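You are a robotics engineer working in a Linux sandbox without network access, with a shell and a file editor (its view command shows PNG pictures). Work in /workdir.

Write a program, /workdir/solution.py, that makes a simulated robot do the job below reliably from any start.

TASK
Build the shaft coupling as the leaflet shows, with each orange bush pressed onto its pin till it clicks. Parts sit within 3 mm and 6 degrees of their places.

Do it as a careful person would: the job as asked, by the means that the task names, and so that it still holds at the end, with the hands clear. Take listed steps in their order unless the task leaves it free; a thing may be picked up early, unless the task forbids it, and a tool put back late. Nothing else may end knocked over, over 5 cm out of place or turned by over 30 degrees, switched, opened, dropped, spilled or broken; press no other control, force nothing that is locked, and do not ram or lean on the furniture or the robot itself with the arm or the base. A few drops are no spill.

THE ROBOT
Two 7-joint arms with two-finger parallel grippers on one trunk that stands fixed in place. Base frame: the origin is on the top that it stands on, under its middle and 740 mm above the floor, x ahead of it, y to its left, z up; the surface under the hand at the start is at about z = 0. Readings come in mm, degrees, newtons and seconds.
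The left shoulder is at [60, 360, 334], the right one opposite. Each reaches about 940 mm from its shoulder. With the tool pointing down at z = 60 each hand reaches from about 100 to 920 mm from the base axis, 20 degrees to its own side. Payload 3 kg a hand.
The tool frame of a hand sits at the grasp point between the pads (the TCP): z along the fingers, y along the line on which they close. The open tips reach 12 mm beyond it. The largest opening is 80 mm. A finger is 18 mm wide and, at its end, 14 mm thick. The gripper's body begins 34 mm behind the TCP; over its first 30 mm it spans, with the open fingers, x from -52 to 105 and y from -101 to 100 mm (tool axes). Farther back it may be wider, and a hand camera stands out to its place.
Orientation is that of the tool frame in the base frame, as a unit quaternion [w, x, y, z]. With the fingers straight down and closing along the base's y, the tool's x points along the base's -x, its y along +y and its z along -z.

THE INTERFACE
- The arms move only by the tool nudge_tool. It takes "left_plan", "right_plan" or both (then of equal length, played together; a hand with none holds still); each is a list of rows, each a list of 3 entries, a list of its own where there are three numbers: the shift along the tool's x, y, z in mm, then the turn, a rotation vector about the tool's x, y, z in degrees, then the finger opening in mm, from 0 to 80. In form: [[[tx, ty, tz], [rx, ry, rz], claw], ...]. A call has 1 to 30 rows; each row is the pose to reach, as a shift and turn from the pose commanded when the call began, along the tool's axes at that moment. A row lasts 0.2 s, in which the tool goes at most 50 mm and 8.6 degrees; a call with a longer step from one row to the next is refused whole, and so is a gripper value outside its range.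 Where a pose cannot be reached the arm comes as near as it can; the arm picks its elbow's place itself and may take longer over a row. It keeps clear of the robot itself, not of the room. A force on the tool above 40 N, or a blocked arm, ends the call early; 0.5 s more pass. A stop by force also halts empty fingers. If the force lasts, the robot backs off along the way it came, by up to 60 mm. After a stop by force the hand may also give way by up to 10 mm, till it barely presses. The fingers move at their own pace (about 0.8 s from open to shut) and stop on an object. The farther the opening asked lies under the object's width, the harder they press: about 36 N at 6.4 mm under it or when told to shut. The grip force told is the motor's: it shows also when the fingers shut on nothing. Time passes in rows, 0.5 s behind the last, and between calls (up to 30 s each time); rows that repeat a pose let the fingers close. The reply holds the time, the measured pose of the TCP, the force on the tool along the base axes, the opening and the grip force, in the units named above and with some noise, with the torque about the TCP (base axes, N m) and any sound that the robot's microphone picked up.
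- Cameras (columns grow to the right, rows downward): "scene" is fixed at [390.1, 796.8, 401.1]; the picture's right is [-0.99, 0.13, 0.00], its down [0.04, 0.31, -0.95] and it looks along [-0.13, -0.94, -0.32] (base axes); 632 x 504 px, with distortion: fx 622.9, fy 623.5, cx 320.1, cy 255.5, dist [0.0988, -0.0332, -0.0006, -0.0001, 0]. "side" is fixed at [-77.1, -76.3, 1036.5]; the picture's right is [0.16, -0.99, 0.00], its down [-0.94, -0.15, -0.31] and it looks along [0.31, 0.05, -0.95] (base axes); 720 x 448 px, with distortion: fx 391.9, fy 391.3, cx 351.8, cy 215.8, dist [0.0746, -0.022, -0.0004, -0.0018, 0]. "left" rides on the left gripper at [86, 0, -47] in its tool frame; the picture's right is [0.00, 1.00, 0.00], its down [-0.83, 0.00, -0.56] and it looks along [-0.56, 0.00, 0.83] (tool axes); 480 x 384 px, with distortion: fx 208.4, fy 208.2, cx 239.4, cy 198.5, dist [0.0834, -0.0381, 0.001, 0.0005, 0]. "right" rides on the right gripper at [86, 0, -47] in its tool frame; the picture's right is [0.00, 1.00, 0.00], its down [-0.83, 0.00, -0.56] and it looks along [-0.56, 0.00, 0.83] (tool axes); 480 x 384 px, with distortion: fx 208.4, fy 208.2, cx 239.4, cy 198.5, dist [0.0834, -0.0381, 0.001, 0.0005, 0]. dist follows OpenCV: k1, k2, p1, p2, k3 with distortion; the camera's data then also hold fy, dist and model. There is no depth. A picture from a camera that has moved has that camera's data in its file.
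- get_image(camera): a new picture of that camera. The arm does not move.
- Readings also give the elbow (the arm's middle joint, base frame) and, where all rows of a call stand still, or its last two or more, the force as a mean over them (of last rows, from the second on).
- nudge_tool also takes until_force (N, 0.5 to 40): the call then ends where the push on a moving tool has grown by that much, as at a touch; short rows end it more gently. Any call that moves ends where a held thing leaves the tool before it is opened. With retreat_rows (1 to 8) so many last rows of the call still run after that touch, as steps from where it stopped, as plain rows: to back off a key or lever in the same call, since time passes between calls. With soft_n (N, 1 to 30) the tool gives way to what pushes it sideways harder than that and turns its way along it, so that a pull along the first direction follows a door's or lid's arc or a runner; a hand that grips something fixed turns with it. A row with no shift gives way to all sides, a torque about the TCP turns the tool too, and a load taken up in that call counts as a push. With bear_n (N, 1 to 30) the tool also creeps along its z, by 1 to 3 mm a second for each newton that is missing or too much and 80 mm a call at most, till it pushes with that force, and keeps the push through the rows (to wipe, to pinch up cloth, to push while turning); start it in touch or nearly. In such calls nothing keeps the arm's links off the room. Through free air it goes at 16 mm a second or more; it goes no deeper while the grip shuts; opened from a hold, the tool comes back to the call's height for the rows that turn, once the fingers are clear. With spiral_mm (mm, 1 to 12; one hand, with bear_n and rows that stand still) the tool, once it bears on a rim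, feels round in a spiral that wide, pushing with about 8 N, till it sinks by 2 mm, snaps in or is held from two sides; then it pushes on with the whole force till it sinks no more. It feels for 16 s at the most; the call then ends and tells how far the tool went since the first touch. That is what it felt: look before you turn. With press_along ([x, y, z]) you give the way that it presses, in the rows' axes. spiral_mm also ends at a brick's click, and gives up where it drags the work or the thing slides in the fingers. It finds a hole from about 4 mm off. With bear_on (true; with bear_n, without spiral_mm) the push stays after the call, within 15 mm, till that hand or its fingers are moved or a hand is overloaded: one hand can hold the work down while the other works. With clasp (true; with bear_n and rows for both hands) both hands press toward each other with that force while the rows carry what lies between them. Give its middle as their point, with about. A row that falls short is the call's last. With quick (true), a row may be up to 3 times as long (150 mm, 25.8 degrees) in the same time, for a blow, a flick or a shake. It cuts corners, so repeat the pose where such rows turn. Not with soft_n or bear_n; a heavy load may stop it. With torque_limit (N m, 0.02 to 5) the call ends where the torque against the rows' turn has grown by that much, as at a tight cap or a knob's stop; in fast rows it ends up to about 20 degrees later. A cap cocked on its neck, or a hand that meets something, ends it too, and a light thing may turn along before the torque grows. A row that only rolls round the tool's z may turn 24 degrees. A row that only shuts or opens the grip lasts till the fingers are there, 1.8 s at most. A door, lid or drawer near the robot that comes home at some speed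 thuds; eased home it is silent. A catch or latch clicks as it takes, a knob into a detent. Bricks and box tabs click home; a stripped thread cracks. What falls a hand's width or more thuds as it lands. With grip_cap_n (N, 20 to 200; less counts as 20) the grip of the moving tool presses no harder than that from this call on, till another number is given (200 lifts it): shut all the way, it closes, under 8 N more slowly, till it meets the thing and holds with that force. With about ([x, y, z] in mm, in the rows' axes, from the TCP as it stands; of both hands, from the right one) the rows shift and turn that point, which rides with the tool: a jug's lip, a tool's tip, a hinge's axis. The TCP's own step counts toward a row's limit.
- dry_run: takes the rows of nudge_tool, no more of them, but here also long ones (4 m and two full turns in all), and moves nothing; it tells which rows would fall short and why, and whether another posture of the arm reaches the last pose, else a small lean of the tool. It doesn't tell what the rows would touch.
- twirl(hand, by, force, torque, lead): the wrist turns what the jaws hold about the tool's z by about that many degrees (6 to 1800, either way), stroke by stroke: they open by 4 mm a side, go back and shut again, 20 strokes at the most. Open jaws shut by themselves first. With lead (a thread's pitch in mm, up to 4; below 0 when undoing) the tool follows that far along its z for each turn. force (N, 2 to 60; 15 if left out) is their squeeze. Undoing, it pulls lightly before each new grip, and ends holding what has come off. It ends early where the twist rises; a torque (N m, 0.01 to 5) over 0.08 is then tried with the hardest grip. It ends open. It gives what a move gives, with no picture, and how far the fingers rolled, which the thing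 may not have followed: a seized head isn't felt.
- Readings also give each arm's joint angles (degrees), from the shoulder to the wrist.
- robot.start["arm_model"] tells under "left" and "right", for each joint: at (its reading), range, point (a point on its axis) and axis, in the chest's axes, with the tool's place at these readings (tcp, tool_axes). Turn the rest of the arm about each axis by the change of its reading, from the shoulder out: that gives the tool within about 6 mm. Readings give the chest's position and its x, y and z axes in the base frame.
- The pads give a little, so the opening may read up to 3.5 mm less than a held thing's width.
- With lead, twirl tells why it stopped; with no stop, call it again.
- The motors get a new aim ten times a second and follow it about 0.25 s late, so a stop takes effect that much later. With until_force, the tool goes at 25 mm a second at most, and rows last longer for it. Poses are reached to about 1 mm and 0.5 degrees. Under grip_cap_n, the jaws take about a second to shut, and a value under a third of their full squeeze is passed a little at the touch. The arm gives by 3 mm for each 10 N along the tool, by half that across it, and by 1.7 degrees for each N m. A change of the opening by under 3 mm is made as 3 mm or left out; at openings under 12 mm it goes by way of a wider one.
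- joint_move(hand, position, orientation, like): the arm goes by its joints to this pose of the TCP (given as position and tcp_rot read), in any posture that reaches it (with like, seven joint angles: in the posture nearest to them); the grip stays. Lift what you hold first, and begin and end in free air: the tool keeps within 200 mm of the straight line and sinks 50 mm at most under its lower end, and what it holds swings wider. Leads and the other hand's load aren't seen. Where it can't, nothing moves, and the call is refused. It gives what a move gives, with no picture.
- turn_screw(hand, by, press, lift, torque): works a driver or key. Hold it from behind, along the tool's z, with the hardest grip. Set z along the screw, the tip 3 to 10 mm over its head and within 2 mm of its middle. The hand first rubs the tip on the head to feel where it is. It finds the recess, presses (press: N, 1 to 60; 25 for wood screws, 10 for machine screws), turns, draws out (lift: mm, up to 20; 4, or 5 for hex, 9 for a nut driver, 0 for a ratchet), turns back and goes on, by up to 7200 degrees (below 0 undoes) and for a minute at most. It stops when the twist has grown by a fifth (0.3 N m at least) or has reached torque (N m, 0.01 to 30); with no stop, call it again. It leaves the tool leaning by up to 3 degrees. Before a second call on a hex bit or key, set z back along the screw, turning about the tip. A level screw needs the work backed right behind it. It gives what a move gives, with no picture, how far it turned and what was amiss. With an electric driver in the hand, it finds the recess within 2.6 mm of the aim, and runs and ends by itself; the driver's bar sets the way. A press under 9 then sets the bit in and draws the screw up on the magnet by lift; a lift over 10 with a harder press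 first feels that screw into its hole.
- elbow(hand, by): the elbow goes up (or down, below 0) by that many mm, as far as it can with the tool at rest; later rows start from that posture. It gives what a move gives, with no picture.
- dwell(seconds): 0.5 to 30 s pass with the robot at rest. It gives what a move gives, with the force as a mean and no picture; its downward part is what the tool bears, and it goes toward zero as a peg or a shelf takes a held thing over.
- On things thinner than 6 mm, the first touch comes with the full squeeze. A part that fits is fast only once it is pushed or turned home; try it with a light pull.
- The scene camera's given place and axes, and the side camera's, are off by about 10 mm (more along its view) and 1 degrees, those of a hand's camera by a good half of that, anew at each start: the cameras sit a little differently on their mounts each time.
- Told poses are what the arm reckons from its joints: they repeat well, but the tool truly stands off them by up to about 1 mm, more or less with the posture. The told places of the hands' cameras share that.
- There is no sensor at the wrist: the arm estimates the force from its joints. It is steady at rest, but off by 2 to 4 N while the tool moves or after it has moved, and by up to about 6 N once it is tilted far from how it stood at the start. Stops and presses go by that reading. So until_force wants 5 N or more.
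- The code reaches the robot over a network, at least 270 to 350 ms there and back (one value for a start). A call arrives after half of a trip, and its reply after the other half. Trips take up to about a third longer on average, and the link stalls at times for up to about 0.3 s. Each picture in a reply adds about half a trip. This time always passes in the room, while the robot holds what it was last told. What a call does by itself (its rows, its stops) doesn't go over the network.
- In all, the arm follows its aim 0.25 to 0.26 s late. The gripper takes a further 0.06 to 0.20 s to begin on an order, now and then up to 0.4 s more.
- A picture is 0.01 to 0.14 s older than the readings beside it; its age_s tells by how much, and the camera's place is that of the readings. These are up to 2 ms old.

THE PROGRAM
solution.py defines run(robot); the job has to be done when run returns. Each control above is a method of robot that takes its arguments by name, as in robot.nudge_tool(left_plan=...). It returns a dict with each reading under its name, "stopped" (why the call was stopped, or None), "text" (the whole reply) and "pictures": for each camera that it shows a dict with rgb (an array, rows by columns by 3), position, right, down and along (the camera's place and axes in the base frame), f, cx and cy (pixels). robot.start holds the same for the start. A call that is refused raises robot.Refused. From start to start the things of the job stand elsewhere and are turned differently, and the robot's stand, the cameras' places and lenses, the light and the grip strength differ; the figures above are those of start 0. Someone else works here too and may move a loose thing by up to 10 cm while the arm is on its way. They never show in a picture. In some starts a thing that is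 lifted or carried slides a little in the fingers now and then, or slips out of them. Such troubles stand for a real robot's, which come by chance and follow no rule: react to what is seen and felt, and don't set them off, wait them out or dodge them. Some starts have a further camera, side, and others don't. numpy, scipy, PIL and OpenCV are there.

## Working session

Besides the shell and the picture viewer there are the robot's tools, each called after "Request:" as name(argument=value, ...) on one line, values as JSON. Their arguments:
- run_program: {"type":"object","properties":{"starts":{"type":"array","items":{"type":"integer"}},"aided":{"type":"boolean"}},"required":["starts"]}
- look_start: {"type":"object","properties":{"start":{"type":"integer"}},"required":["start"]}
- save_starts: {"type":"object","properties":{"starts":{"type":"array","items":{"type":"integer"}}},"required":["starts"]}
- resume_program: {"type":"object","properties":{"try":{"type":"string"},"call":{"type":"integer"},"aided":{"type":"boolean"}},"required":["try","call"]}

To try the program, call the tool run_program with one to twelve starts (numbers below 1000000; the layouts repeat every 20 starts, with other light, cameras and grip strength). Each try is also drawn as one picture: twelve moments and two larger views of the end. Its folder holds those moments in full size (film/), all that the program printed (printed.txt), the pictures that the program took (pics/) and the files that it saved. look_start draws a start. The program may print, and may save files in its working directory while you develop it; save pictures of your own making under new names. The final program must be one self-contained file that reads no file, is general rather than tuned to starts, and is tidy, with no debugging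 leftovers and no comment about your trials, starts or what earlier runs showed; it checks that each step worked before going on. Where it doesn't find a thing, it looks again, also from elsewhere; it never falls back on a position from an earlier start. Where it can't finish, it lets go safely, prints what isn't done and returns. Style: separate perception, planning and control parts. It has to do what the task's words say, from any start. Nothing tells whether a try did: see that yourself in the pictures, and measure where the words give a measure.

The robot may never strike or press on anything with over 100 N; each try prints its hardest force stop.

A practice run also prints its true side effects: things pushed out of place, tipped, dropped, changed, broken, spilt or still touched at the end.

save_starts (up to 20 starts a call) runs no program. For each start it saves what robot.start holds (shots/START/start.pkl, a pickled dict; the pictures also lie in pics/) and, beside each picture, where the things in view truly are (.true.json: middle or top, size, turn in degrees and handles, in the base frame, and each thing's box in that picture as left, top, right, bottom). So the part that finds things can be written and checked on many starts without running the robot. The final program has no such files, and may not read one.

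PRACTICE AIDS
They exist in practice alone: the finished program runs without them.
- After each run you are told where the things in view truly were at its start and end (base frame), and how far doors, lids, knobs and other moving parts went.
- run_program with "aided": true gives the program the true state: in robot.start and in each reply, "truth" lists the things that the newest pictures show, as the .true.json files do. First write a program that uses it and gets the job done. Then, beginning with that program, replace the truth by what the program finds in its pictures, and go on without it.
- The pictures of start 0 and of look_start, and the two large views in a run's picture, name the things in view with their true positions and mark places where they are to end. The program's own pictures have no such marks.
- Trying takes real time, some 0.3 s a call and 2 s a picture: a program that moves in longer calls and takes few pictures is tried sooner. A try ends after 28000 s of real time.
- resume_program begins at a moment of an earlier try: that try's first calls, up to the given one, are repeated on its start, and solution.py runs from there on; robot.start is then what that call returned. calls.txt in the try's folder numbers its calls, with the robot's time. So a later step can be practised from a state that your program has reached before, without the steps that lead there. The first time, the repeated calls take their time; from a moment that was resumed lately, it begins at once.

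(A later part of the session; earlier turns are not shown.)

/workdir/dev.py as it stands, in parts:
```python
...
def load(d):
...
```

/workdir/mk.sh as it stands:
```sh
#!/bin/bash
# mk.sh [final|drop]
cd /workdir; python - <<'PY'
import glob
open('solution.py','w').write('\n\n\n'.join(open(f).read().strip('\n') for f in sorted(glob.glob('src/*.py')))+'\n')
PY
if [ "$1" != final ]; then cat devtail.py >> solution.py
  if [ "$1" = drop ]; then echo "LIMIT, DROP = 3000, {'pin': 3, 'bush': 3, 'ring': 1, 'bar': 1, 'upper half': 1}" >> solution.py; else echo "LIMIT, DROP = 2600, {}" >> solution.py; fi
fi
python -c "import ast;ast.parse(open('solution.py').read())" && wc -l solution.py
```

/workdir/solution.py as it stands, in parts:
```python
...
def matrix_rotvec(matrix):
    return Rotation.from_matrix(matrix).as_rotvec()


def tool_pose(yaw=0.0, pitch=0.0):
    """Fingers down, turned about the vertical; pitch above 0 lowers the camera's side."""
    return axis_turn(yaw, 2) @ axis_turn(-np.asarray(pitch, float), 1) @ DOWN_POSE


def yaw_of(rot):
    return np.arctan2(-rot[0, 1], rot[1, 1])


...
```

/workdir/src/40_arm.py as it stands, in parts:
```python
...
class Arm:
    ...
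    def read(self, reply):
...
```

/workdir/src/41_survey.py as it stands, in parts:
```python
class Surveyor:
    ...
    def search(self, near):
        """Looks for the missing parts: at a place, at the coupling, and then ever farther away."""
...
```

```bash
cd /workdir; python - <<'E'
import pickle,numpy as np
s=pickle.load(open('shots/0/start.pkl','rb'))
print(s['arm_model']['left']['range']); print(s['arm_model']['right']['range'])
import glob,re
Q=[]
for f in glob.glob('runs/01[789]*/log.txt')+glob.glob('runs/020*/log.txt'):
    for l in open(f):
        m=re.search(r'q \[(.*?)\] dq (\d+)',l)
        if m: Q.append([int(a) for a in m[1].split()]+[int(m[2])])
Q=np.array(Q); print(len(Q))
print(np.percentile(Q,[0,0.1,1,5,50,95,99,99.9,100],axis=0).round())
print((np.abs(Q[:,4])>100).mean(),(Q[:,5]<0).mean())
print(Q[(np.abs(Q[:,4])>100)|(Q[:,5]<0)][:60])
E
```

```text
[[-164.0, 164.0], [-99.0, 99.0], [-164.0, 164.0], [6.0, 174.0], [-164.0, 164.0], [-33.0, 179.0], [-209.0, 119.0]]
[[-164.0, 164.0], [-99.0, 99.0], [-164.0, 164.0], [6.0, 174.0], [-164.0, 164.0], [-33.0, 179.0], [-209.0, 119.0]]
3045
[[-148.  -87.  -94.   47. -131.  -29. -193.    0.]
 [-135.  -73.  -82.   49. -103.   -2. -189.    0.]
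 [ -85.  -72.  -56.   56.  -53.    8. -186.    0.]
 [ -13.  -72.  -56.   73.  -52.   26. -162.    0.]
 [  48.    1.   -1.  137.   -1.   68.    5.    2.]
 [  74.   45.   18.  162.   22.   91.   60.    7.]
 [  85.   57.   47.  167.   32.   96.   88.   30.]
 [ 137.   67.   84.  169.   50.  112.  102.   59.]
 [ 153.   70.   90.  170.   62.  117.  108.  118.]]
0.0013136288998357964 0.0019704433497536944
[[ 100  -22  -94  165   -2   -1  -56    2]
 [  69    7   -8  154   -5   -2    7    4]
 [  58    3    5  153 -104   35  -33    2]
 [  54   21   25  137   16   -1  -37    4]
 [ -13  -34   78  160 -118  -16 -192    4]
 [ -54    8   23  159 -126  -29   30    2]
 [  64   21   13  126 -131   19  -40    1]
 [  58   36    1  112   -6   -4 -175    6]]
```

```bash
cd /workdir; n=$(grep -n "^472 " runs/020_start94/log.txt | cut -d: -f1); sed -n "$((n-22)),$((n+6))p" runs/020_start94/log.txt | cut -c1-260; echo; n=$(grep -n "^327 " runs/020_start92/log.txt | cut -d: -f1); sed -n "$((n-18)),$((n+8))p" runs/020_start92/log.txt | cut -c1-260; grep -h " jm " runs/01[789]*/log.txt runs/020*/log.txt | awk '{for(i=1;i<=NF;i++) if($i=="dq" && $(i+1)>25) print}' | cut -c1-250 | head -50
```

```text
452 look r look_around<recover view 148
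453 jm r look_around<recover t1073 [349.1 291.  191.1] err [ 0.6 -0.2  0.2] F [-0.3, 0.3, 1.4] w 20.0 q [  70   29   -4  108   -3   18 -170] dq 1 ['head pan, tilt: [-5.4, 63.0]']
454 look r look_around<recover view 149
455 jm r look_around<recover t1080 [297.7 345.2 191.1] err [ 0.3 -0.3  0.2] F [1.0, -0.3, 2.1] w 20.0 q [51 56 26 58  2 79 68] dq 2 ['head pan, tilt: [-5.4, 63.0]']
456 look r look_around<recover view 150
   SCENE up(320,-293,21) bu(120,-57,9) bu(367,-93,8) bu(338,-198,8) bu(198,-43,9) bu(203,-237,9) ba(352,154,46) bu(363,83,9) pi_(340,331,8) pi_(710,320,9) built 5 missing ['pin']
457 jm r park<take t1089 [ 507.7 -169.3  355.5] err [ 0.2 -0.3  0.2] F [1.5, -0.2, 0.8] w 20.0 q [ 46 -12 -22 128  -5  64  36] dq 4 ['head pan, tilt: [-5.4, 63.0]']
458 jm r park<take t1092 [ 307.8 -620.4  331.5] err [-0.2 -0.1  0.2] F [3.1, -1.4, 0.9] w 20.0 q [ 27 -72 -56 146 -52  91  45] dq 4 ['head pan, tilt: [-5.4, 63.0]']
459 jm l take t1097 [307.2 663.2 278.1] err [ 0.5 -0.6  0.6] F [-0.8, 0.2, 1.2] w 0.0 q [-34 -24 -16 151  -8  53  32] dq 0 ['head pan, tilt: [-5.4, 63.0]']
460 jm l take t1100 [430.4 701.1 195.4] err [ 0.5 -0.5  0.4] F [-1.8, 0.4, 1.9] w 0.0 q [-100    8   58  136  -10   41   50] dq 5 ['head pan, tilt: [-5.4, 63.0]']
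461 jm l take t1104 [332.6 348.7 131.8] err [-0.2 -0.3  0.2] F [-3.5, 0.4, 1.2] w 0.0 q [ -54    8   23  159 -126  -29   30] dq 2 ['head pan, tilt: [-5.4, 63.0]']
   REACH ('pin', 'left', array([332.6, 348.7,  16.8]), 'yaw -67 tilt 26 cost 3.7', 22, False, 'STAND')
463 go l take t1106 [332.6 348.7 131.8] err [ 0.2 -0.1  0.1] F [-3.5, 0.3, 1.1] w 22.0  ['head pan, tilt: [-5.4, 63.0]']
464 look l take view 151
465 go l take t1108 [331.9 349.4 131.8] err [-0.3 -0.7 -0. ] F [-3.0, 0.5, 0.8] w 22.0  ['head pan, tilt: [-5.4, 63.0]']
466 go l take t1113 [331.9 349.4  40.2] err [ 0.3 -0.4  0.2] F [-3.5, 0.5, 2.8] w 22.0  ['head pan, tilt: [-5.4, 63.0]']
467 look l take view 152
468 go l take t1116 [332.1 349.1  17.2] err [ 0.3 -0.5  0.1] F [-3.0, 0.5, -0.1] w 22.0  ['head pan, tilt: [-5.4, 63.0]']
469 look l take view 153
470 go l grip<take t1119 [332.1 349.1  17.2] err [ 0.3 -0.6  0.2] F [-3.1, 0.5, -0.1] w 7.0  ['head pan, tilt: [-5.4, 63.0]']
   GRIP True STAND held [-29.5   0.1  26.9] [ 46.9  -0.1 -32.9] pin [339.8 331.5   9.3] off [-0.2 -0.5  0.3] tilt 81/81
471 go l rise<take t1122 [332.1 349.1 131.8] err [ 0.1 -0.8  0.2] F [-3.0, -0.6, -0.3] w 7.0  ['head pan, tilt: [-5.4, 63.0]']
472 joint_move put_down REFUSED it found no way there; nothing moved
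473 joint_move put_down REFUSED it found no way there; nothing moved
474 joint_move put_down REFUSED it found no way there; nothing moved
475 joint_move put_down REFUSED it found no way there; nothing moved
476 joint_move put_down REFUSED it found no way there; nothing moved
477 joint_move put_down REFUSED it found no way there; nothing moved
478 joint_move put_down REFUSED it found no way there; nothing moved

311 go r release<seat t657 [300.3 -72.9  71.6] err [0. 0. 0.] F [1.2, -1.4, 3.1] w 16.0  
312 go r rise<seat t659 [300.3 -72.9 154.7] err [-0.2  0.  -0.3] F [-0.3, -0.9, -0.2] w 16.0  
313 look r confirm view 92
   DONE pin [300.7 -73.4  54.9] off [-0.3 -1.4 -0.1] tilt 0/0 click False real 658
314 jm r take t666 [374.9  13.9 290.3] err [0.1 0.1 0.3] F [0.2, -1.4, -0.3] w 16.0 q [ 54  -7  -4 134   0  54 -64] dq 5 
315 jm r take t670 [335.5  18.8 131.8] err [ 0.  -0.1 -0. ] F [0.2, 0.8, 0.9] w 16.0 q [  40   18   17  125  -15   63 -189] dq 1 
   REACH ('pin', 'right', array([335.5,  18.8,  17.1]), 'yaw -104 tilt 26 cost 0.7', 22, False, 'STAND')
317 go r take t672 [335.5  18.8 131.8] err [ 0.2 -0.  -0. ] F [0.2, 0.9, 0.9] w 22.0  
318 look r take view 93
319 go r take t674 [331.   18.9 131.8] err [-0.3  0.   0.4] F [0.2, 0.1, -1.1] w 22.0  
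320 go r take t679 [331.   18.9  40.5] err [0.  0.3 0.2] F [-1.6, 0.4, -0.2] w 22.0  
321 look r take view 94
322 go r take t682 [330.   19.   16.6] err [0.4 0.3 0.2] F [0.2, 0.2, 0.3] w 22.0  
323 look r take view 95
324 go r grip<take t685 [330.   19.   16.6] err [0.3 0.2 0.3] F [0.3, 0.4, 0.4] w 6.5  
   GRIP True STAND held [-32.3  -0.5  24.8] [ 51.8  -0.  -24.5] pin [329.8  -0.7   8.6] off [-0.2 -2.7 -0.4] tilt 91/90
325 go r rise<take t688 [330.   19.  131.8] err [ 0.4 -0.2  0.2] F [-0.5, 0.9, -1.2] w 6.5  
326 jm r put_down t690 [212.6 224.6 275.6] err [-0.3  0.2 -0. ] F [0.2, -1.6, 0.0] w 6.5 q [  49   14   28  110   -8   58 -155] dq 1 
327 joint_move put_down REFUSED it found no way there; nothing moved
328 joint_move put_down REFUSED it found no way there; nothing moved
329 joint_move put_down REFUSED it found no way there; nothing moved
330 jm r put_down t696 [184.3   7.4 157.8] err [-0.5  0.2 -0.3] F [-0.2, 3.0, -2.4] w 6.5 q [ 64  29   4 111   6 104   6] dq 2 
   REACH ('pin', 'right', array([184.3,   7.4,  39.8]), 'yaw 60 tilt 65 cost 1.1', 20, False, 'FIT')
332 look r look_with_load<put_down view 96
   HELD [-32.3  -0.   24.8] [ 51.8  -0.  -24.5] pin [179.5   0.2 137.7] off [ 0.5 -0.8 -1.3] tilt 0/1
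333 go r put_down t702 [184.3   7.4  47.8] err [-0.2  0.4  0.1] F [-0.6, 1.8, -0.9] w 6.5  
334 go r put_down t706 [184.3   7.4  38.3] err [-0.2  0.2 -0.1] F [-1.2, -0.3, -1.0] w 6.5  
14 jm r survey t24 [ 420. -170.  230.] err [0.  0.  0.3] F [-0.3, 0.4, 0.2] w 20.1 q [ 13   0  10 132  12  76  17] dq 42 
27 jm r survey t47 [ 420. -170.  230.] err [ 0.3  0.1 -0.1] F [-0.7, 2.2, 1.2] w 19.7 q [ 27   0  -4 132  12  76  17] dq 55 
14 jm r survey t24 [ 420. -170.  230.] err [0.4 0.  0. ] F [0.4, 0.9, 0.7] w 20.2 q [ 10   0  13 132  11  76  17] dq 38 
27 jm r survey t48 [ 420. -170.  230.] err [ 0.3  0.  -0.1] F [-1.5, 1.9, 0.4] w 20.2 q [ 23   1   0 132  12  76  17] dq 51 
14 jm r survey t25 [ 420. -170.  230.] err [0.3 0.2 0. ] F [-1.3, 0.2, -0.4] w 20.3 q [ 11   1  12 132  11  76  17] dq 39 
27 jm r survey t44 [ 420. -170.  230.] err [-0.4 -0.1 -0.2] F [-0.7, -0.5, 0.9] w 20.0 q [ 31   0  -8 132  12  76  17] dq 59 
15 jm r survey t27 [ 420. -170.  230.] err [ 0.   0.1 -0.4] F [-0.3, -1.3, -0.7] w 20.2 q [ 12   1  11 132  12  76  17] dq 40 
27 jm r survey t48 [ 420. -170.  230.] err [ 0.5 -0.3  0.3] F [-1.4, 3.6, -1.2] w 19.8 q [  6   0  17 132  12  76  17] dq 34 
14 jm r survey t24 [ 420. -170.  230.] err [0.1 0.2 0.2] F [0.2, 1.2, 0.3] w 20.2 q [ 25   0  -3 132  11  76  17] dq 54 
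27 jm r survey t48 [ 420. -170.  230.] err [ 0.4 -0.3  0.1] F [-0.6, 0.6, 0.2] w 20.0 q [ 23   0   0 132  11  76  17] dq 52 ['head pan, tilt: [-12.1, 65.1]']
14 jm r survey t26 [ 420. -170.  230.] err [-0.2 -0.4  0. ] F [0.5, 0.6, 0.8] w 19.8 q [ 29   0  -6 132  12  76  17] dq 57 
14 jm r survey t26 [ 420. -170.  230.] err [ 0.2  0.  -0.1] F [-0.1, 0.3, -1.0] w 20.1 q [ 30   0  -8 132  12  76  17] dq 59 
233 jm l seat t516 [250.1  -8.3 136.2] err [-0.1  0.1 -0. ] F [0.9, 2.6, 0.7] w 17.8 q [ 42   0  21 154   0  27  77] dq 33 
14 jm r survey t25 [ 420. -170.  230.] err [-0.2 -0.1  0. ] F [0.0, -0.2, 3.1] w 20.3 q [ 13   0  10 132  12  76  17] dq 41 
14 jm r survey t24 [ 420. -170.  230.] err [ 0.1  0.  -0.3] F [-0.2, -0.7, 0.9] w 19.8 q [ 14   0   9 132  11  76  17] dq 42 
27 jm r survey t48 [ 420. -170.  230.] err [-0.1 -0.5 -0.3] F [-0.7, -0.2, 0.1] w 20.4 q [  8   0  15 132  12  76  17] dq 36 
15 jm r survey t26 [ 420. -170.  230.] err [ 0.2 -0.3  0.3] F [-0.4, 0.0, -1.2] w 19.9 q [ 19   0   4 132  12  76  17] dq 47 
15 jm r survey t28 [ 420. -170.  230.] err [ 0.4 -0.4  0.2] F [-0.9, 1.5, -0.5] w 19.4 q [ 12   0  11 132  12  76  17] dq 40 
348 jm r seat t777 [331.6  44.8 138.3] err [-26.   30.5  -2.3] F [-1.0, 0.7, -1.6] w 0.0 q [ 65  19  -5 122   1  59  -2] dq 39 ['heard: thud', 'stopped (right hand): the held thing left the tool; the commanded pose is now the measured one']
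415 jm l seat t911 [331.3  43.4 136.6] err [ 0.3 -0.1  0.4] F [2.3, 0.7, 1.1] w 17.8 q [ 72   0 -23 153   0  27  48] dq 28 
14 jm r survey t27 [ 420. -170.  230.] err [ 0.  -0.5 -0.3] F [1.7, -0.2, -2.2] w 20.2 q [ 17   0   6 132  11  76  17] dq 46 
27 jm r survey t46 [ 420. -170.  230.] err [-0.1  0.  -0.2] F [-1.1, -0.2, 0.3] w 19.8 q [ 24   0  -1 132  12  76  17] dq 52 
14 jm r survey t25 [ 420. -170.  230.] err [0.  0.4 0.2] F [0.3, 2.3, 1.1] w 20.1 q [ 27   1  -4 132  11  76  17] dq 55 
14 jm r survey t25 [ 420. -170.  230.] err [-0.2 -0.3  0.1] F [-1.5, 1.0, -0.5] w 19.7 q [ 25   0  -3 132  11  76  17] dq 54 
14 jm r survey t25 [ 420. -170.  230.] err [ 0.2 -0.2  0.4] F [-0.3, 1.0, -0.1] w 20.0 q [  6   0  16 132  12  76  17] dq 35 
14 jm r survey t26 [ 420. -170.  230.] err [0.4 0.  0.1] F [0.5, -1.1, -2.2] w 19.7 q [ 30   1  -7 132  11  76  17] dq 58 
14 jm r survey t25 [ 420. -170.  230.] err [-0.3 -0.9 -1. ] F [-1.2, -0.6, 1.4] w 19.9 q [ 22   0   1 132  12  76  17] dq 50 
275 jm l seat<seat t585 [299.1  -8.3 154.9] err [-0.1 -0.3 -0.4] F [1.4, 0.8, 3.2] w 7.0 q [ 29   0  28 149   0  30  88] dq 60 
28 jm r survey t48 [ 420. -170.  230.] err [ 0.  -0.3  0. ] F [1.0, -0.6, -0.4] w 19.8 q [  8   0  15 132  11  76  18] dq 36 
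14 jm r survey t24 [ 420. -170.  230.] err [ 0.4 -0.4 -0.2] F [0.8, 1.6, 0.6] w 19.5 q [ 11   0  12 132  11  76  17] dq 39 ['head pan, tilt: [-5.4, 63.0]']
401 jm r put_down t917 [159.  213.6 303.8] err [  46.5 -139.  -153.6] F [-0.1, 1.3, 0.5] w 0.0 q [  -3   58   84  127  -60   85 -162] dq 118 ['head pan, tilt: [-5.4, 63.0]', 'heard: thud', 'stopped (right hand): the held thing left the tool; the comm
15 jm r survey t27 [ 420. -170.  230.] err [ 0.3 -0.2  0.1] F [-0.8, 1.3, -2.1] w 20.2 q [  2   0  20 132  11  76  17] dq 31 
```

```bash
cd /workdir; sed -n 470,476p runs/020_start94/calls.txt | cut -c1-400
```

```text
470 1119.2 s nudge_tool
471 1121.8 s nudge_tool
```

```bash
cd /workdir; ./mk.sh final; cat >> solution.py <<'E'

def run(robot):
    import pickle
    s = robot.start
    print(s['left_joint angles'], s['left_position'], s['left_width'], 'arm_model' in s)
    def q(r): return np.round(r['left_joint angles']), r['left_position'], r['stopped']
    def jm(tag, p, o, like=None):
        try:
            r = robot.joint_move(hand='left', position=list(p), orientation=list(o), **({'like': like} if like else {})); print(tag, 'ok', *q(r)); return True
        except robot.Refused as e: print(tag, 'REFUSED', e); return False
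    def tries(tag):
        return jm(tag + ' like', [400, 350, 300], [0, 0, 1, 0], [0, -25, 0, 140, 0, 62, 0]) or jm(tag + ' free', [400, 350, 300], [0, 0, 1, 0])
    if tries('at once'): return
    w, x, y, z = s['left_tcp_rot']; R = Rotation.from_quat([x, y, z, w]).as_matrix()
    up = R.T @ [0, 0, 80.]
    r = robot.nudge_tool(left_plan=[[(up * k / 4).tolist(), [0, 0, 0], 0] for k in (1, 2, 3, 4, 4)]); print('up', *q(r))
    if tries('after up'): return
    t = np.degrees(matrix_rotvec(R.T @ tool_pose(yaw_of(R))))
    r = robot.nudge_tool(left_plan=[[[0, 0, 0], (t * k / 5).tolist(), 0] for k in (1, 2, 3, 4, 5, 5)]); print('level', *q(r))
    if tries('after level'): return
E
```

```text
2216 solution.py
```

Request:
resume_program(try="020_start94", call=471, aided=true)

```text
start 94: the program ran to its end; ended at 1128 s after 8 calls; force stops 0; side effects: drive pin is still touched; picture: runs/021_start94/film.png
truly, at the start (base frame, mm): brass distance ring middle [397.0, 21.0, 4.0], turned -91.0 degrees; drive pin middle [154.0, 56.0, 20.0], turned -15.0 degrees; drive pin middle [45.0, 125.0, 20.0], turned 162.0 degrees; drive pin middle [429.0, 169.0, 20.0], turned 92.0 degrees; drive pin middle [438.0, -46.0, 20.0], turned -16.0 degrees; drive pin middle [353.0, 364.0, 20.0], turned -111.0 degrees; drive pin middle [204.0, -133.0, 20.0], turned -43.0 degrees; upper coupling half middle [321.0, -293.0, 22.0], turned 128.0 degrees; line-up bar middle [352.0, 154.0, 47.0], turned -23.0 degrees; orange bush middle [198.0, -43.0, 9.0], turned 176.0 degrees; orange bush middle [338.0, -198.0, 9.0], turned 178.0 degrees; orange bush middle [203.0, -238.0, 9.0], turned 173.0 degrees; orange bush middle [363.0, 80.0, 9.0], turned 173.0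 degrees; orange bush middle [121.0, -58.0, 9.0], turned 177.0 degrees; orange bush middle [368.0, -93.0, 9.0], turned -127.0 degrees; leaflet middle [571.0, 52.0, 133.0], turned -87.0 degrees
truly, at the end (base frame, mm): brass distance ring middle [280.0, -40.0, 54.0], turned 81.0 degrees; drive pin middle [279.0, -41.0, 27.0], turned 104.0 degrees; drive pin middle [339.0, 331.0, 189.0], turned -1.0 degrees; drive pin middle [249.0, -23.0, 55.0], turned 17.0 degrees; drive pin middle [310.0, -22.0, 55.0], turned -30.0 degrees; drive pin middle [280.0, -75.0, 55.0], turned -6.0 degrees; drive pin middle [238.0, -92.0, 32.0], turned -43.0 degrees; upper coupling half middle [321.0, -293.0, 22.0], turned 128.0 degrees; line-up bar middle [352.0, 154.0, 47.0], turned -23.0 degrees; orange bush middle [198.0, -43.0, 9.0], turned 176.0 degrees; orange bush middle [338.0, -198.0, 9.0], turned 178.0 degrees; orange bush middle [203.0, -238.0, 9.0], turned 173.0 degrees; orange bush middle [363.0, 80.0, 9.0], turned 173.0 degrees; orange bush middle [121.0, -58.0, 9.0], turned 177.0 degrees; orange bush middle [368.0, -93.0, 9.0], turned -127.0 degrees; leaflet middle [579.0, 48.0, 133.0], turned -86.0 degrees
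[-49.6, 7.2, 17.9, 159.4, -125.0, -29.1, 29.4] [332.2, 348.3, 131.6] 7.0 True
at once like REFUSED it found no way there; nothing moved
at once free REFUSED it found no way there; nothing moved
up [-127.   18.  108.  152. -164.  -33.   81.] [332.6, 348.9, 202.4] None
after up like REFUSED it found no way there; nothing moved
after up free REFUSED it found no way there; nothing moved
level [-132.   15.  116.  152. -165.  -32.   85.] [332.4, 347.8, 200.1] None
after level like REFUSED it found no way there; nothing moved
after level free REFUSED it found no way there; nothing moved
```

```bash
cd /workdir; python - <<'E'
import glob,re
for f in sorted(glob.glob('runs/01[789]*/log.txt')+glob.glob('runs/020*/log.txt')):
    L=open(f).read().split('\n')
    for i,l in enumerate(L):
        if 'GRIP True STAND' in l and '] bush' in l:
            j=i
            while 'REACH' not in L[j]: j-=1
            print(f[5:16],L[j][3:].replace('array','')); print('    ',l[13:])
            k=i
            while k<len(L)-1 and 'SCENE' not in L[k]:
                k+=1
                if 'REACH' in L[k] or 'HELD' in L[k] or 'SETBACK' in L[k]: print('    ',L[k][3:].replace('array',''))
                if 'go' in L[k] and ('put_down' in L[k]) and 'rise' not in L[k] : print('       ',re.sub(r"\['head.*?\]'\]?",'',L[k])[:140])
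            print('    ',' '.join(w for w in L[k].split() if w.startswith('bu_')))
E
```

```text
018_start43 REACH ('bush', 'right', ([135.3, -27.7,  16.9]), 'yaw 165 tilt 0 cost 4.4', 26, False, 'STAND')
     STAND held [-5.6 -0.3 16.5] [ -0.2  -0.2 -57.3] bush [129.3 -26.2   9.2] off [-0.7 -0.2  0.2] tilt 0/0
     REACH ('bush', 'right', ([345.6, -80. ,  16.5]), 'yaw 180 tilt 0 cost 1.4', 28, False, 'FIT')
     HELD [-5.6 -0.  16.5] [ -0.2  -0.  -57.3] bush [340.3 -80.1 128.7] off [-0.7 -0.1 -0.3] tilt 0/0
        318 go r put_down t690 [345.6 -80.   24.5] err [ 0.2  0.3 -0.1] F [0.4, 0.0, 0.2] w 18.1  
        319 go r put_down t693 [345.6 -80.   15. ] err [-0.  -0.2  1.7] F [0.0, 0.5, 3.7] w 18.1  
        320 go r release<put_down t695 [345.6 -80.2  16.7] err [ 0.  -0.1  0. ] F [0.5, 0.6, 1.1] w 18.1  
        321 go r release<put_down t696 [345.6 -80.2  16.7] err [ 0.   0.  -0.1] F [0.9, 0.4, 0.8] w 28.2  
     
018_start43 REACH ('bush', 'left', ([ 169.1, -328.5,   22. ]), 'yaw 15 tilt 58 cost 12.3', 26, True, 'STAND')
     STAND held [-15.6  -0.1  15.5] [ 48.6   0.2 -30.4] bush [ 165.6 -329.8    9. ] off [ 0.6  0.2 -0. ] tilt 0/0
     REACH ('bush', 'left', ([ 244.9, -177.5,   24.3]), 'yaw -60 tilt 44 cost 1.5', 27, False, 'FIT')
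     HELD [-15.6  -0.   15.5] [ 48.6   0.  -30.4] bush [ 243.6 -176.   128.9] off [-0.4 -1.   0.9] tilt 14/14
        367 go l put_down t810 [ 244.9 -177.5   32.4] err [ 0.1 -0.   0.2] F [-0.4, 3.2, 4.2] w 17.4  
        368 go l put_down t812 [ 244.9 -177.5   22.9] err [-0.2 -0.1  1.4] F [-0.5, 3.6, 7.0] w 17.4  
        369 go l release<put_down t814 [ 244.7 -177.6   24.3] err [0. 0. 0.] F [-0.5, 2.7, 4.0] w 17.4  
        370 go l release<put_down t816 [ 244.7 -177.6   24.3] err [0. 0. 0.] F [-0.3, 2.4, 3.7] w 27.5  
     
019_start76 REACH ('bush', 'left', ([ 178. , -278.6,   19.4]), 'yaw 180 tilt 30 cost 7.5', 26, True, 'STAND')
     STAND held [ 6.1  0.9 19.1] [-28.8  -0.  -49.6] bush [ 172.7 -278.3    9.1] off [-0.3 -0.3  0.1] tilt 0/0
     REACH ('bush', 'left', ([ 385.9, -300.3,   19.6]), 'yaw -60 tilt 30 cost 0.4', 28, False, 'FIT')
     HELD [ 6.1 -0.  19.1] [-28.8  -0.  -49.6] bush [ 388.7 -303.5  129.1] off [ 0.7 -0.5  0.1] tilt 0/0
        377 go l put_down t842 [ 385.9 -300.3   27.6] err [ 0.1 -0.   0.2] F [0.4, 1.5, -3.4] w 17.8  
        378 go l put_down t845 [ 385.9 -300.3   18.1] err [0.7 0.5 1.8] F [0.1, 1.7, -0.6] w 17.8  ["stopped in row 11 (left hand): the force on the
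        379 go l release<put_down t847 [ 385.9 -300.3   19.9] err [0.8 0.5 0. ] F [0.1, 1.7, -1.0] w 27.7  
     
020_start83 REACH ('bush', 'right', ([135. , -28.6,  16.5]), 'yaw 165 tilt 0 cost 5.8', 26, False, 'STAND')
     STAND held [-5.1 -0.2 16.3] [  0.1   0.1 -57.3] bush [130.4 -26.8   9.1] off [ 0.4 -0.8  0.1] tilt 0/0
     REACH ('bush', 'right', ([328.4, 157.5,  16.3]), 'yaw 150 tilt 0 cost 1.2', 28, False, 'FIT')
     HELD [-5.1  0.  16.3] [  0.1   0.  -57.3] bush [324.1 160.4 128.8] off [ 0.1  0.4 -0.2] tilt 0/0
        621 go r put_down t1499 [328.4 157.5  24.3] err [ 0.3 -0.6  0.1] F [-0.1, -0.8, 1.4] w 18.2  
        622 go r put_down t1502 [328.4 157.5  14.8] err [0.2 0.1 1.6] F [-0.5, 0.6, 1.9] w 18.2  ["stopped in row 10 (right hand): the force on the 
        623 go r release<put_down t1503 [328.4 157.5  16.4] err [ 0.2  0.1 -0.1] F [-0.3, 0.6, 1.4] w 28.3  
     bu_(242,43,56)
020_start83 REACH ('bush', 'right', ([ 168.7, -328.6,   22. ]), 'yaw 15 tilt 58 cost 12.5', 26, True, 'STAND')
     STAND held [-16.4   0.2  15.5] [ 48.6  -0.1 -30.3] bush [ 164.1 -330.1    9. ] off [-0.9 -0.1  0. ] tilt 0/0
     REACH ('bush', 'right', ([ 247.9, -173.7,   22.1]), 'yaw 30 tilt 58 cost 1.4', 28, False, 'FIT')
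     HELD [-16.4  -0.   15.5] [ 48.6  -0.  -30.3] bush [ 243.9 -176.2  128.7] off [-0.1 -0.2 -0.3] tilt 0/0
        665 go r put_down t1640 [ 247.9 -173.7   30.1] err [-0.  -0.2  0.2] F [-0.9, -1.0, 1.2] w 17.8  
        666 go r put_down t1644 [ 247.9 -173.7   20.6] err [ 0.1 -0.3  1.2] F [0.1, -0.7, 2.5] w 17.8  ["stopped in row 11 (right hand): the force o
        667 go r release<put_down t1646 [ 247.9 -173.7   21.8] err [ 0.1 -0.3 -0.1] F [0.0, -1.0, 2.0] w 27.7  
     bu_(242,43,56)
020_start86 REACH ('bush', 'right', ([298.3,   1.3,  17.3]), 'yaw -167 tilt 46 cost 3.6', 33, False, 'STAND')
     STAND held [ 7.8 -0.7 18.2] [-43.2   1.5 -37.6] bush [308.3   5.4  10.4] off [-0.7  0.4  1.4] tilt 95/0
     REACH ('bush', 'right', ([375.1, -42.6,  21.7]), 'yaw -120 tilt 35 cost 1.6', 28, False, 'FIT')
     HELD [ 7.8 -0.  18.2] [-43.2   0.  -37.6] bush [372.1 -48.2 132.3] off [1.1 0.8 1.3] tilt 14/81
        608 go r put_down t1517 [375.1 -42.6  29.7] err [-0.1  0.4 -0.1] F [0.9, -0.7, 0.7] w 17.8  
        609 go r put_down t1520 [375.1 -42.6  20.2] err [-0.2  0.4  1.7] F [-0.4, 0.6, 4.1] w 17.8  
        610 go r release<put_down t1522 [374.9 -42.2  21.9] err [0. 0. 0.] F [0.3, 1.4, 1.4] w 17.8  
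        611 go r release<put_down t1523 [374.9 -42.2  21.9] err [ 0.   0.  -0.1] F [0.3, 1.3, 1.2] w 27.7  
     bu_(332,108,56) bu_(225,56,9) bu_(356,-38,9)
020_start86 REACH ('bush', 'right', ([361.1, -32.4,  16.8]), 'yaw -126 tilt 20 cost 1.2', 33, False, 'STAND')
     STAND held [-13.7   0.1  12.5] [ 53.2   0.3 -21.3] bush [356.9 -37.9   9.9] off [-0.1  0.1 -0.1] tilt 88/90
     REACH ('bush', 'right', ([182.2, -76.2,  20.7]), 'yaw 60 tilt 54 cost 1.9', 28, False, 'FIT')
     HELD [-13.7  -0.   12.5] [ 53.2   0.  -21.3] bush [179.5 -80.2 128.1] off [ 0.5 -0.2 -0.9] tilt 14/16
        633 go r put_down t1598 [182.2 -76.2  28.7] err [-0.1  0.  -0. ] F [0.4, -0.7, 1.2] w 17.8  
        634 go r put_down t1601 [182.2 -76.2  19.2] err [-0.3  0.2  1.3] F [0.1, -1.3, 5.1] w 17.8  
        635 go r release<put_down t1603 [181.9 -76.   20.5] err [0.  0.  0.1] F [0.4, -0.6, 0.9] w 17.8  
        636 go r release<put_down t1604 [181.9 -76.   20.5] err [0. 0. 0.] F [0.4, -0.7, 0.6] w 27.9  
     bu_(332,108,56) bu_(225,56,9)
020_start86 REACH ('bush', 'left', ([189.9, -21.7,  17.3]), 'yaw -28 tilt 46 cost 2.2', 33, False, 'STAND')
     STAND held [ 7.9  0.1 19.1] [-40.1   0.2 -40.9] bush [180.3 -14.9   9.7] off [-0.7  1.1  0.7] tilt 90/90
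     REACH ('bush', 'left', ([182.5, -20.3,  22.8]), 'yaw 120 tilt 30 cost 1.3', 28, False, 'FIT')
     HELD [ 7.9  0.  19.1] [-40.1   0.  -40.9] bush [179.3 -16.  128.5] off [-0.7 -0.  -0.5] tilt 14/90
        721 go l put_down t1886 [182.5 -20.3  30.8] err [-0.6  0.6 -0.1] F [1.4, 0.5, 1.0] w 17.8  
        722 go l put_down t1889 [182.5 -20.3  21.3] err [-0.2  0.1 -0.2] F [2.9, -0.7, -0.3] w 17.8  
        723 go l release<put_down t1891 [182.5 -20.3  21.3] err [-0.2  0.1 -0.2] F [2.9, -0.7, -0.2] w 27.7  
     bu_(332,108,56) bu_(176,290,9) bu_(180,-17,9)
020_start86 REACH ('bush', 'right', ([188.1, -13.3,  17.3]), 'yaw -149 tilt 26 cost 1.7', 33, False, 'STAND')
     STAND held [-13.3  -0.4  15.1] [ 50.1   0.9 -27.8] bush [180.8 -18.3  10. ] off [-0.2 -0.3 -0. ] tilt 87/90
     REACH ('bush', 'right', ([182.1, -76.4,  22.3]), 'yaw 60 tilt 47 cost 1.4', 28, False, 'FIT')
     HELD [-13.3   0.   15.1] [ 50.1   0.  -27.8] bush [180.2 -80.6 128.4] off [ 0.2  0.4 -0.6] tilt 14/163
        748 go r put_down t1968 [182.1 -76.4  30.3] err [ 0.3 -0.1 -0.1] F [0.7, -2.0, 0.9] w 17.8  
        749 go r put_down t1971 [182.1 -76.4  20.8] err [0.2 0.1 1.4] F [1.2, -0.4, 4.8] w 17.8  
        750 go r release<put_down t1972 [182.3 -76.3  22.2] err [0.1 0.1 0. ] F [1.8, 0.9, 0.8] w 17.8  
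        751 go r release<put_down t1974 [182.3 -76.3  22.2] err [0.1 0.1 0. ] F [1.7, 0.8, 0.7] w 27.7  
     bu_(332,108,56) bu_(176,290,9)
020_start86 REACH ('bush', 'left', ([179.7, 200.8,  17.3]), 'yaw -84 tilt 46 cost 3.1', 33, False, 'STAND')
     STAND held [ 7.   0.4 18.3] [-39.3  -0.4 -41.7] bush [179.9 211.8   9.7] off [ 0.9  0.8 -0.3] tilt 89/90
     REACH ('bush', 'left', ([182.5, -20.4,  21.7]), 'yaw 120 tilt 29 cost 1.9', 28, False, 'FIT')
     HELD [ 7.   0.  18.3] [-39.3  -0.  -41.7] bush [179.7 -16.5 128.2] off [-0.3  0.5 -0.8] tilt 14/90
        877 go l put_down t2379 [182.5 -20.4  29.7] err [ 0.2 -0.4  0.2] F [-0.3, -1.3, 0.7] w 17.8  
        878 go l put_down t2382 [182.5 -20.4  20.2] err [-0.  -0.1 -0.3] F [1.0, 0.1, 0.2] w 17.8  
        879 go l release<put_down t2384 [182.5 -20.4  20.2] err [ 0.1 -0.1 -0.2] F [1.0, 0.1, 0.3] w 27.7  
     bu_(332,110,57) bu_(180,-18,9)
020_start86 REACH ('bush', 'right', ([188.8, -14.2,  17.3]), 'yaw -152 tilt 26 cost 1.4', 33, False, 'STAND')
     STAND held [-13.   -0.   15.4] [ 51.   -0.1 -26.2] bush [181.8 -18.8   9.7] off [-0.2  0.2 -0.3] tilt 89/90
      SETBACK a bush slipped out of the hand
     bu_(332,110,57) bu_(178,0,9)
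020_start86 REACH ('bush', 'right', ([186.1,   2.8,  16.9]), 'yaw -153 tilt 20 cost 1.6', 33, False, 'STAND')
     STAND held [-12.9   0.2  13. ] [ 53.9   0.3 -19.5] bush [178.9   0.    9.5] off [-0.1  0.  -0.5] tilt 90/90
      SETBACK a bush slipped out of the hand
     bu_(332,110,57)
020_start88 REACH ('bush', 'left', ([238.4,  -7.4,  17.2]), 'yaw -162 tilt 46 cost 4.6', 33, False, 'STAND')
     STAND held [ 6.6 -0.6 18.6] [-38.8  -0.6 -42.2] bush [248.8  -4.1   9.8] off [-0.2  0.9 -0.2] tilt 89/90
     REACH ('bush', 'left', ([ 182.6, -116.6,   21.7]), 'yaw 120 tilt 29 cost 1.3', 28, False, 'FIT')
     HELD [ 6.6 -0.  18.6] [-38.8  -0.  -42.2] bush [ 179.5 -112.   128.1] off [-0.5 -0.   0.1] tilt 14/90
        557 go l put_down t1281 [ 182.6 -116.6   29.7] err [-0.5 -0.1 -0. ] F [-0.8, -4.3, 0.9] w 17.8  
        558 go l put_down t1284 [ 182.6 -116.6   20.2] err [0.1 0.1 0.2] F [-1.7, -3.9, 2.2] w 17.8  
        559 go l release<put_down t1286 [ 182.6 -116.6   20.2] err [0.1 0.1 0.1] F [-1.5, -3.9, 1.0] w 27.8  
     bu_(180,-113,9)
020_start88 REACH ('bush', 'left', ([ 187.7, -109. ,   16.9]), 'yaw -150 tilt 20 cost 1.8', 33, False, 'STAND')
     STAND held [-14.1  -0.2  12.8] [ 53.    1.  -21.8] bush [ 181.  -113.8   10. ] off [-0.   0.2 -0. ] tilt 88/90
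     REACH ('bush', 'left', ([ 182.1, -115.6,   21.3]), 'yaw -60 tilt 54 cost 1.6', 28, False, 'FIT')
     HELD [-14.1  -0.   12.8] [ 53.    0.  -21.8] bush [ 180.2 -112.   128.7] off [ 0.2 -0.   0.7] tilt 14/164
        580 go l put_down t1338 [ 182.1 -115.6   29.3] err [ 0.  -0.2  0.2] F [-1.7, -1.7, 2.1] w 17.8  
        581 go l put_down t1341 [ 182.1 -115.6   19.8] err [ 0.  -0.3  1.6] F [-2.0, -1.9, 3.8] w 17.8  ["stopped in row 11 (left hand): the force o
        582 go l release<put_down t1343 [ 182.1 -115.6   21.4] err [ 0.  -0.4  0. ] F [-2.0, -2.1, 3.4] w 27.8  
     
020_start91 REACH ('bush', 'left', ([434.7, 465.4,  17.2]), 'yaw -67 tilt 26 cost 1.5', 33, False, 'STAND')
     STAND held [-12.7   0.4  14.6] [ 50.6   1.  -26.9] bush [440.7 456.7   9.8] off [-0.3 -0.3 -0.2] tilt 88/90
     REACH ('bush', 'left', ([438.3, 156.1,  21.6]), 'yaw -60 tilt 48 cost 1.6', 28, False, 'FIT')
     HELD [-12.7   0.   14.6] [ 50.6   0.  -26.9] bush [436.1 160.  128.8] off [ 0.1 -1.   0.8] tilt 14/16
        449 go l put_down t947 [438.3 156.1  29.5] err [-0.1 -0.2  0.2] F [0.9, 1.3, 2.1] w 17.8  
        450 go l put_down t950 [438.3 156.1  20. ] err [-0.4  0.2  1.4] F [1.5, 1.0, 5.9] w 17.8  
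        451 go l release<put_down t952 [437.9 156.3  21.4] err [ 0.  -0.1  0. ] F [2.4, 0.5, 3.2] w 17.8  
        452 go l release<put_down t953 [437.9 156.3  21.4] err [0. 0. 0.] F [2.3, 0.6, 3.0] w 27.6  
     bu_(66,-34,9)
020_start91 REACH ('bush', 'left', ([259.6,   4.9,  18. ]), 'yaw 180 tilt 10 cost 6.2', 26, False, 'STAND')
     STAND held [ 1.8 -0.5 18.4] [  9.6   0.3 -56.5] bush [265.    4.2   9.1] off [ 0.  -0.8  0.1] tilt 0/0
     REACH ('bush', 'left', ([ 305.6, -171.8,   17.8]), 'yaw 120 tilt 10 cost 0.4', 28, False, 'FIT')
     HELD [ 1.8 -0.  18.4] [  9.6   0.  -56.5] bush [ 307.9 -176.3  128.6] off [-0.1 -0.3 -0.4] tilt 0/0
        583 go l put_down t1235 [ 305.6 -171.8   25.8] err [0.2 0.2 0.4] F [2.4, -1.2, 1.5] w 17.8  
        584 go l put_down t1238 [ 305.6 -171.8   16.3] err [ 0.3 -0.6  1.4] F [1.0, -1.2, 5.4] w 17.8  
        585 go l release<put_down t1239 [ 305.9 -172.4   17.7] err [-0.1  0.2  0. ] F [2.0, 0.0, 3.0] w 17.8  
        586 go l release<put_down t1241 [ 305.9 -172.4   17.7] err [0.  0.1 0. ] F [2.0, 0.0, 2.6] w 27.6  
     bu_(66,-34,9)
020_start91 REACH ('bush', 'left', ([ 77. , -34.7,  17.2]), 'yaw 1 tilt 46 cost 4.2', 33, True, 'STAND')
     STAND held [ 8.2  0.4 19.2] [-39.8  -1.4 -41.2] bush [ 66.  -34.    9.6] off [-1.   0.  -0.4] tilt 90/90
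     REACH ('bush', 'left', ([184.1, -34.4,  23. ]), 'yaw 150 tilt 30 cost 1.5', 28, False, 'FIT')
     HELD [ 8.2 -0.  19.2] [-39.8  -0.  -41.2] bush [181.4 -32.1 129.3] off [ 0.4 -0.1 -0.7] tilt 14/166
        654 go l put_down t1380 [184.1 -34.4  31. ] err [-0.2  0.1  0.1] F [2.9, 0.2, 2.9] w 17.5  
        655 go l put_down t1383 [184.1 -34.4  21.5] err [-0.3 -0.2  0.6] F [2.2, 0.2, 6.1] w 17.5  
        656 go l release<put_down t1385 [184.1 -34.4  21.5] err [-0.3 -0.2  0.6] F [2.3, 0.3, 4.5] w 27.6  
     
020_start92 REACH ('bush', 'left', ([ 301.9, -199.5,   17.5]), 'yaw -155 tilt 38 cost 4.5', 33, False, 'STAND')
     STAND held [10.1 -0.2 17.8] [-44.6  -1.5 -35.9] bush [ 312.2 -195.5    9.8] off [ 0.2  0.5 -0.2] tilt 89/90
     REACH ('bush', 'left', ([ 264.3, -274.5,   22.5]), 'yaw 150 tilt 37 cost 2.1', 28, False, 'FIT')
     HELD [10.1  0.  17.8] [-44.7  -0.  -35.9] bush [ 259.6 -271.9  134.5] off [-0.4  0.1 -0.5] tilt 14/89
        572 go l put_down t1203 [ 264.3 -274.5   30.5] err [0.  0.2 0.2] F [-1.5, -2.2, 0.2] w 17.9  
        573 go l put_down t1206 [ 264.3 -274.5   21. ] err [-0.2  0.2 -0. ] F [-1.9, -2.4, 2.2] w 17.9  
        574 go l release<put_down t1208 [ 264.3 -274.5   21. ] err [-0.1  0.1 -0. ] F [-2.0, -2.4, 2.2] w 27.7  
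     bu_(405,195,40) bu_(258,-271,9)
020_start92 REACH ('bush', 'left', ([ 262.2, -263.3,   17.2]), 'yaw -118 tilt 26 cost 0.6', 33, False, 'STAND')
     STAND held [-12.7  -0.2  15. ] [ 51.3   0.8 -25.5] bush [ 258.8 -270.9    9.5] off [-0.2  0.1 -0.5] tilt 89/90
     REACH ('bush', 'left', ([ 265.3, -272. ,   21.7]), 'yaw -0 tilt 50 cost 1.7', 28, False, 'FIT')
     HELD [-12.7   0.   15. ] [ 51.3   0.  -25.5] bush [ 260.  -272.6  128.3] off [0.  0.4 0.3] tilt 14/15
        596 go l put_down t1260 [ 265.3 -272.    29.7] err [-0.2  0.4  0.1] F [-1.4, -3.7, 0.0] w 17.5  
        597 go l put_down t1263 [ 265.3 -272.    20.2] err [-0.  -0.2  1.3] F [-3.5, -1.3, 0.3] w 17.5  ["stopped in row 11 (left hand): the force o
        598 go l release<put_down t1265 [ 265.3 -272.    21.5] err [-0.  -0.2 -0.1] F [-3.3, -1.4, -0.1] w 27.7  
     bu_(405,195,40)
020_start92 REACH ('bush', 'right', ([395.9, 200.2,  47.9]), 'yaw 154 tilt 46 cost 3.3', 33, False, 'STAND')
     STAND held [10.5  0.1 13.5] [-57.1   0.3  -4.6] bush [403.5 196.1  38. ] off [-2.5  0.1 -1. ] tilt 131/0
     REACH ('bush', 'right', ([441.1,  56.9,  20.8]), 'yaw 60 tilt 46 cost 8.5', 27, False, 'FIT')
     HELD [ 1.5 -0.  22.2] [-57.1   0.   -4.6] bush [436.5  48.1 118.3] off [  1.5   2.1 -13.7] tilt 131/0
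        672 go r put_down t1420 [441.1  56.9  41.4] err [ 0.3 -0.1  0.1] F [0.3, 1.8, -0.1] w 17.1  
        673 go r put_down t1422 [441.1  56.9  31.9] err [ 0.2 -0.3  0.1] F [-0.7, 1.6, -0.6] w 17.1  
        674 go r release<put_down t1424 [441.1  56.9  31.9] err [ 0.2 -0.3  0.1] F [-0.6, 1.7, -0.5] w 27.0  
     bu_(454,67,9)
020_start92 REACH ('bush', 'right', ([460.4,  73.9,  17.2]), 'yaw -131 tilt 26 cost 0.3', 33, False, 'STAND')
     STAND held [-12.7  -0.   15.1] [ 50.4   0.7 -27.2] bush [453.8  66.9   9.9] off [-0.2 -2.1 -0.1] tilt 88/90
     REACH ('bush', 'right', ([438.4,  52.2,  21.8]), 'yaw 60 tilt 48 cost 1.3', 28, False, 'FIT')
     HELD [-12.7   0.   15.1] [ 50.4   0.  -27.2] bush [435.4  47.6 128.8] off [ 0.4 -0.4 -1.2] tilt 14/16
        695 go r put_down t1474 [438.4  52.2  29.8] err [0.4 0.5 0.2] F [-1.7, 0.0, -1.3] w 17.9  
        696 go r put_down t1477 [438.4  52.2  20.3] err [-0.   0.1  0.4] F [-2.1, 0.9, -0.5] w 17.9  
        697 go r release<put_down t1479 [438.4  52.2  20.3] err [-0.   0.1  0.4] F [-2.2, 1.1, -1.6] w 27.7  
     
020_start95 REACH ('bush', 'left', ([424.1, 243.8,  17.4]), 'yaw -71 tilt 30 cost 4.8', 33, False, 'STAND')
     STAND held [10.4 -0.2 16.5] [-47.1   0.9 -32.6] bush [420.7 251.2  10.2] off [0.7 0.2 0.2] tilt 85/90
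     REACH ('bush', 'left', ([422.2, 254.7,  23.9]), 'yaw 150 tilt 27 cost 2.3', 28, False, 'FIT')
     HELD [10.4  0.  16.5] [-47.1   0.  -32.6] bush [420.  255.9 128.3] off [ 1.  -0.1  0.3] tilt 28/90
        880 go l put_down t2165 [422.2 254.7  31.9] err [-0.3 -0.   0.3] F [2.9, -2.2, 4.1] w 17.6  
        881 go l put_down t2168 [422.2 254.7  22.4] err [-0.3  0.2  0.5] F [1.9, -1.6, 4.0] w 17.6  
        882 go l release<put_down t2170 [422.2 254.7  22.4] err [-0.3  0.2 -0. ] F [2.0, -2.3, 3.6] w 27.7  
     bu_(414,258,9)
020_start95 REACH ('bush', 'left', ([419.3, 266.2,  17.1]), 'yaw -119 tilt 26 cost 0.9', 33, False, 'STAND')
     STAND held [-12.8   0.5  15.4] [ 50.2  -1.8 -27.5] bush [415.  257.5  10. ] off [ 1.  -0.5 -0. ] tilt 87/90
     REACH ('bush', 'left', ([422.4, 260.2,  22.1]), 'yaw 60 tilt 47 cost 2.1', 28, False, 'FIT')
     HELD [-12.8  -0.   15.4] [ 50.2  -0.  -27.6] bush [419.8 256.1 128.4] off [ 0.8  1.1 -0.6] tilt 14/164
        903 go l put_down t2225 [422.4 260.2  30.1] err [0.2 0.1 0.7] F [0.8, -4.0, 2.5] w 17.6  
        904 go l put_down t2228 [422.4 260.2  20.6] err [-0.3  0.4  1.1] F [2.1, -4.3, 4.1] w 17.6  ["stopped in row 11 (left hand): the force on th
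        905 go l release<put_down t2230 [422.4 260.2  21.7] err [-0.3  0.3  0. ] F [2.1, -4.4, 3.7] w 27.7  
     
```

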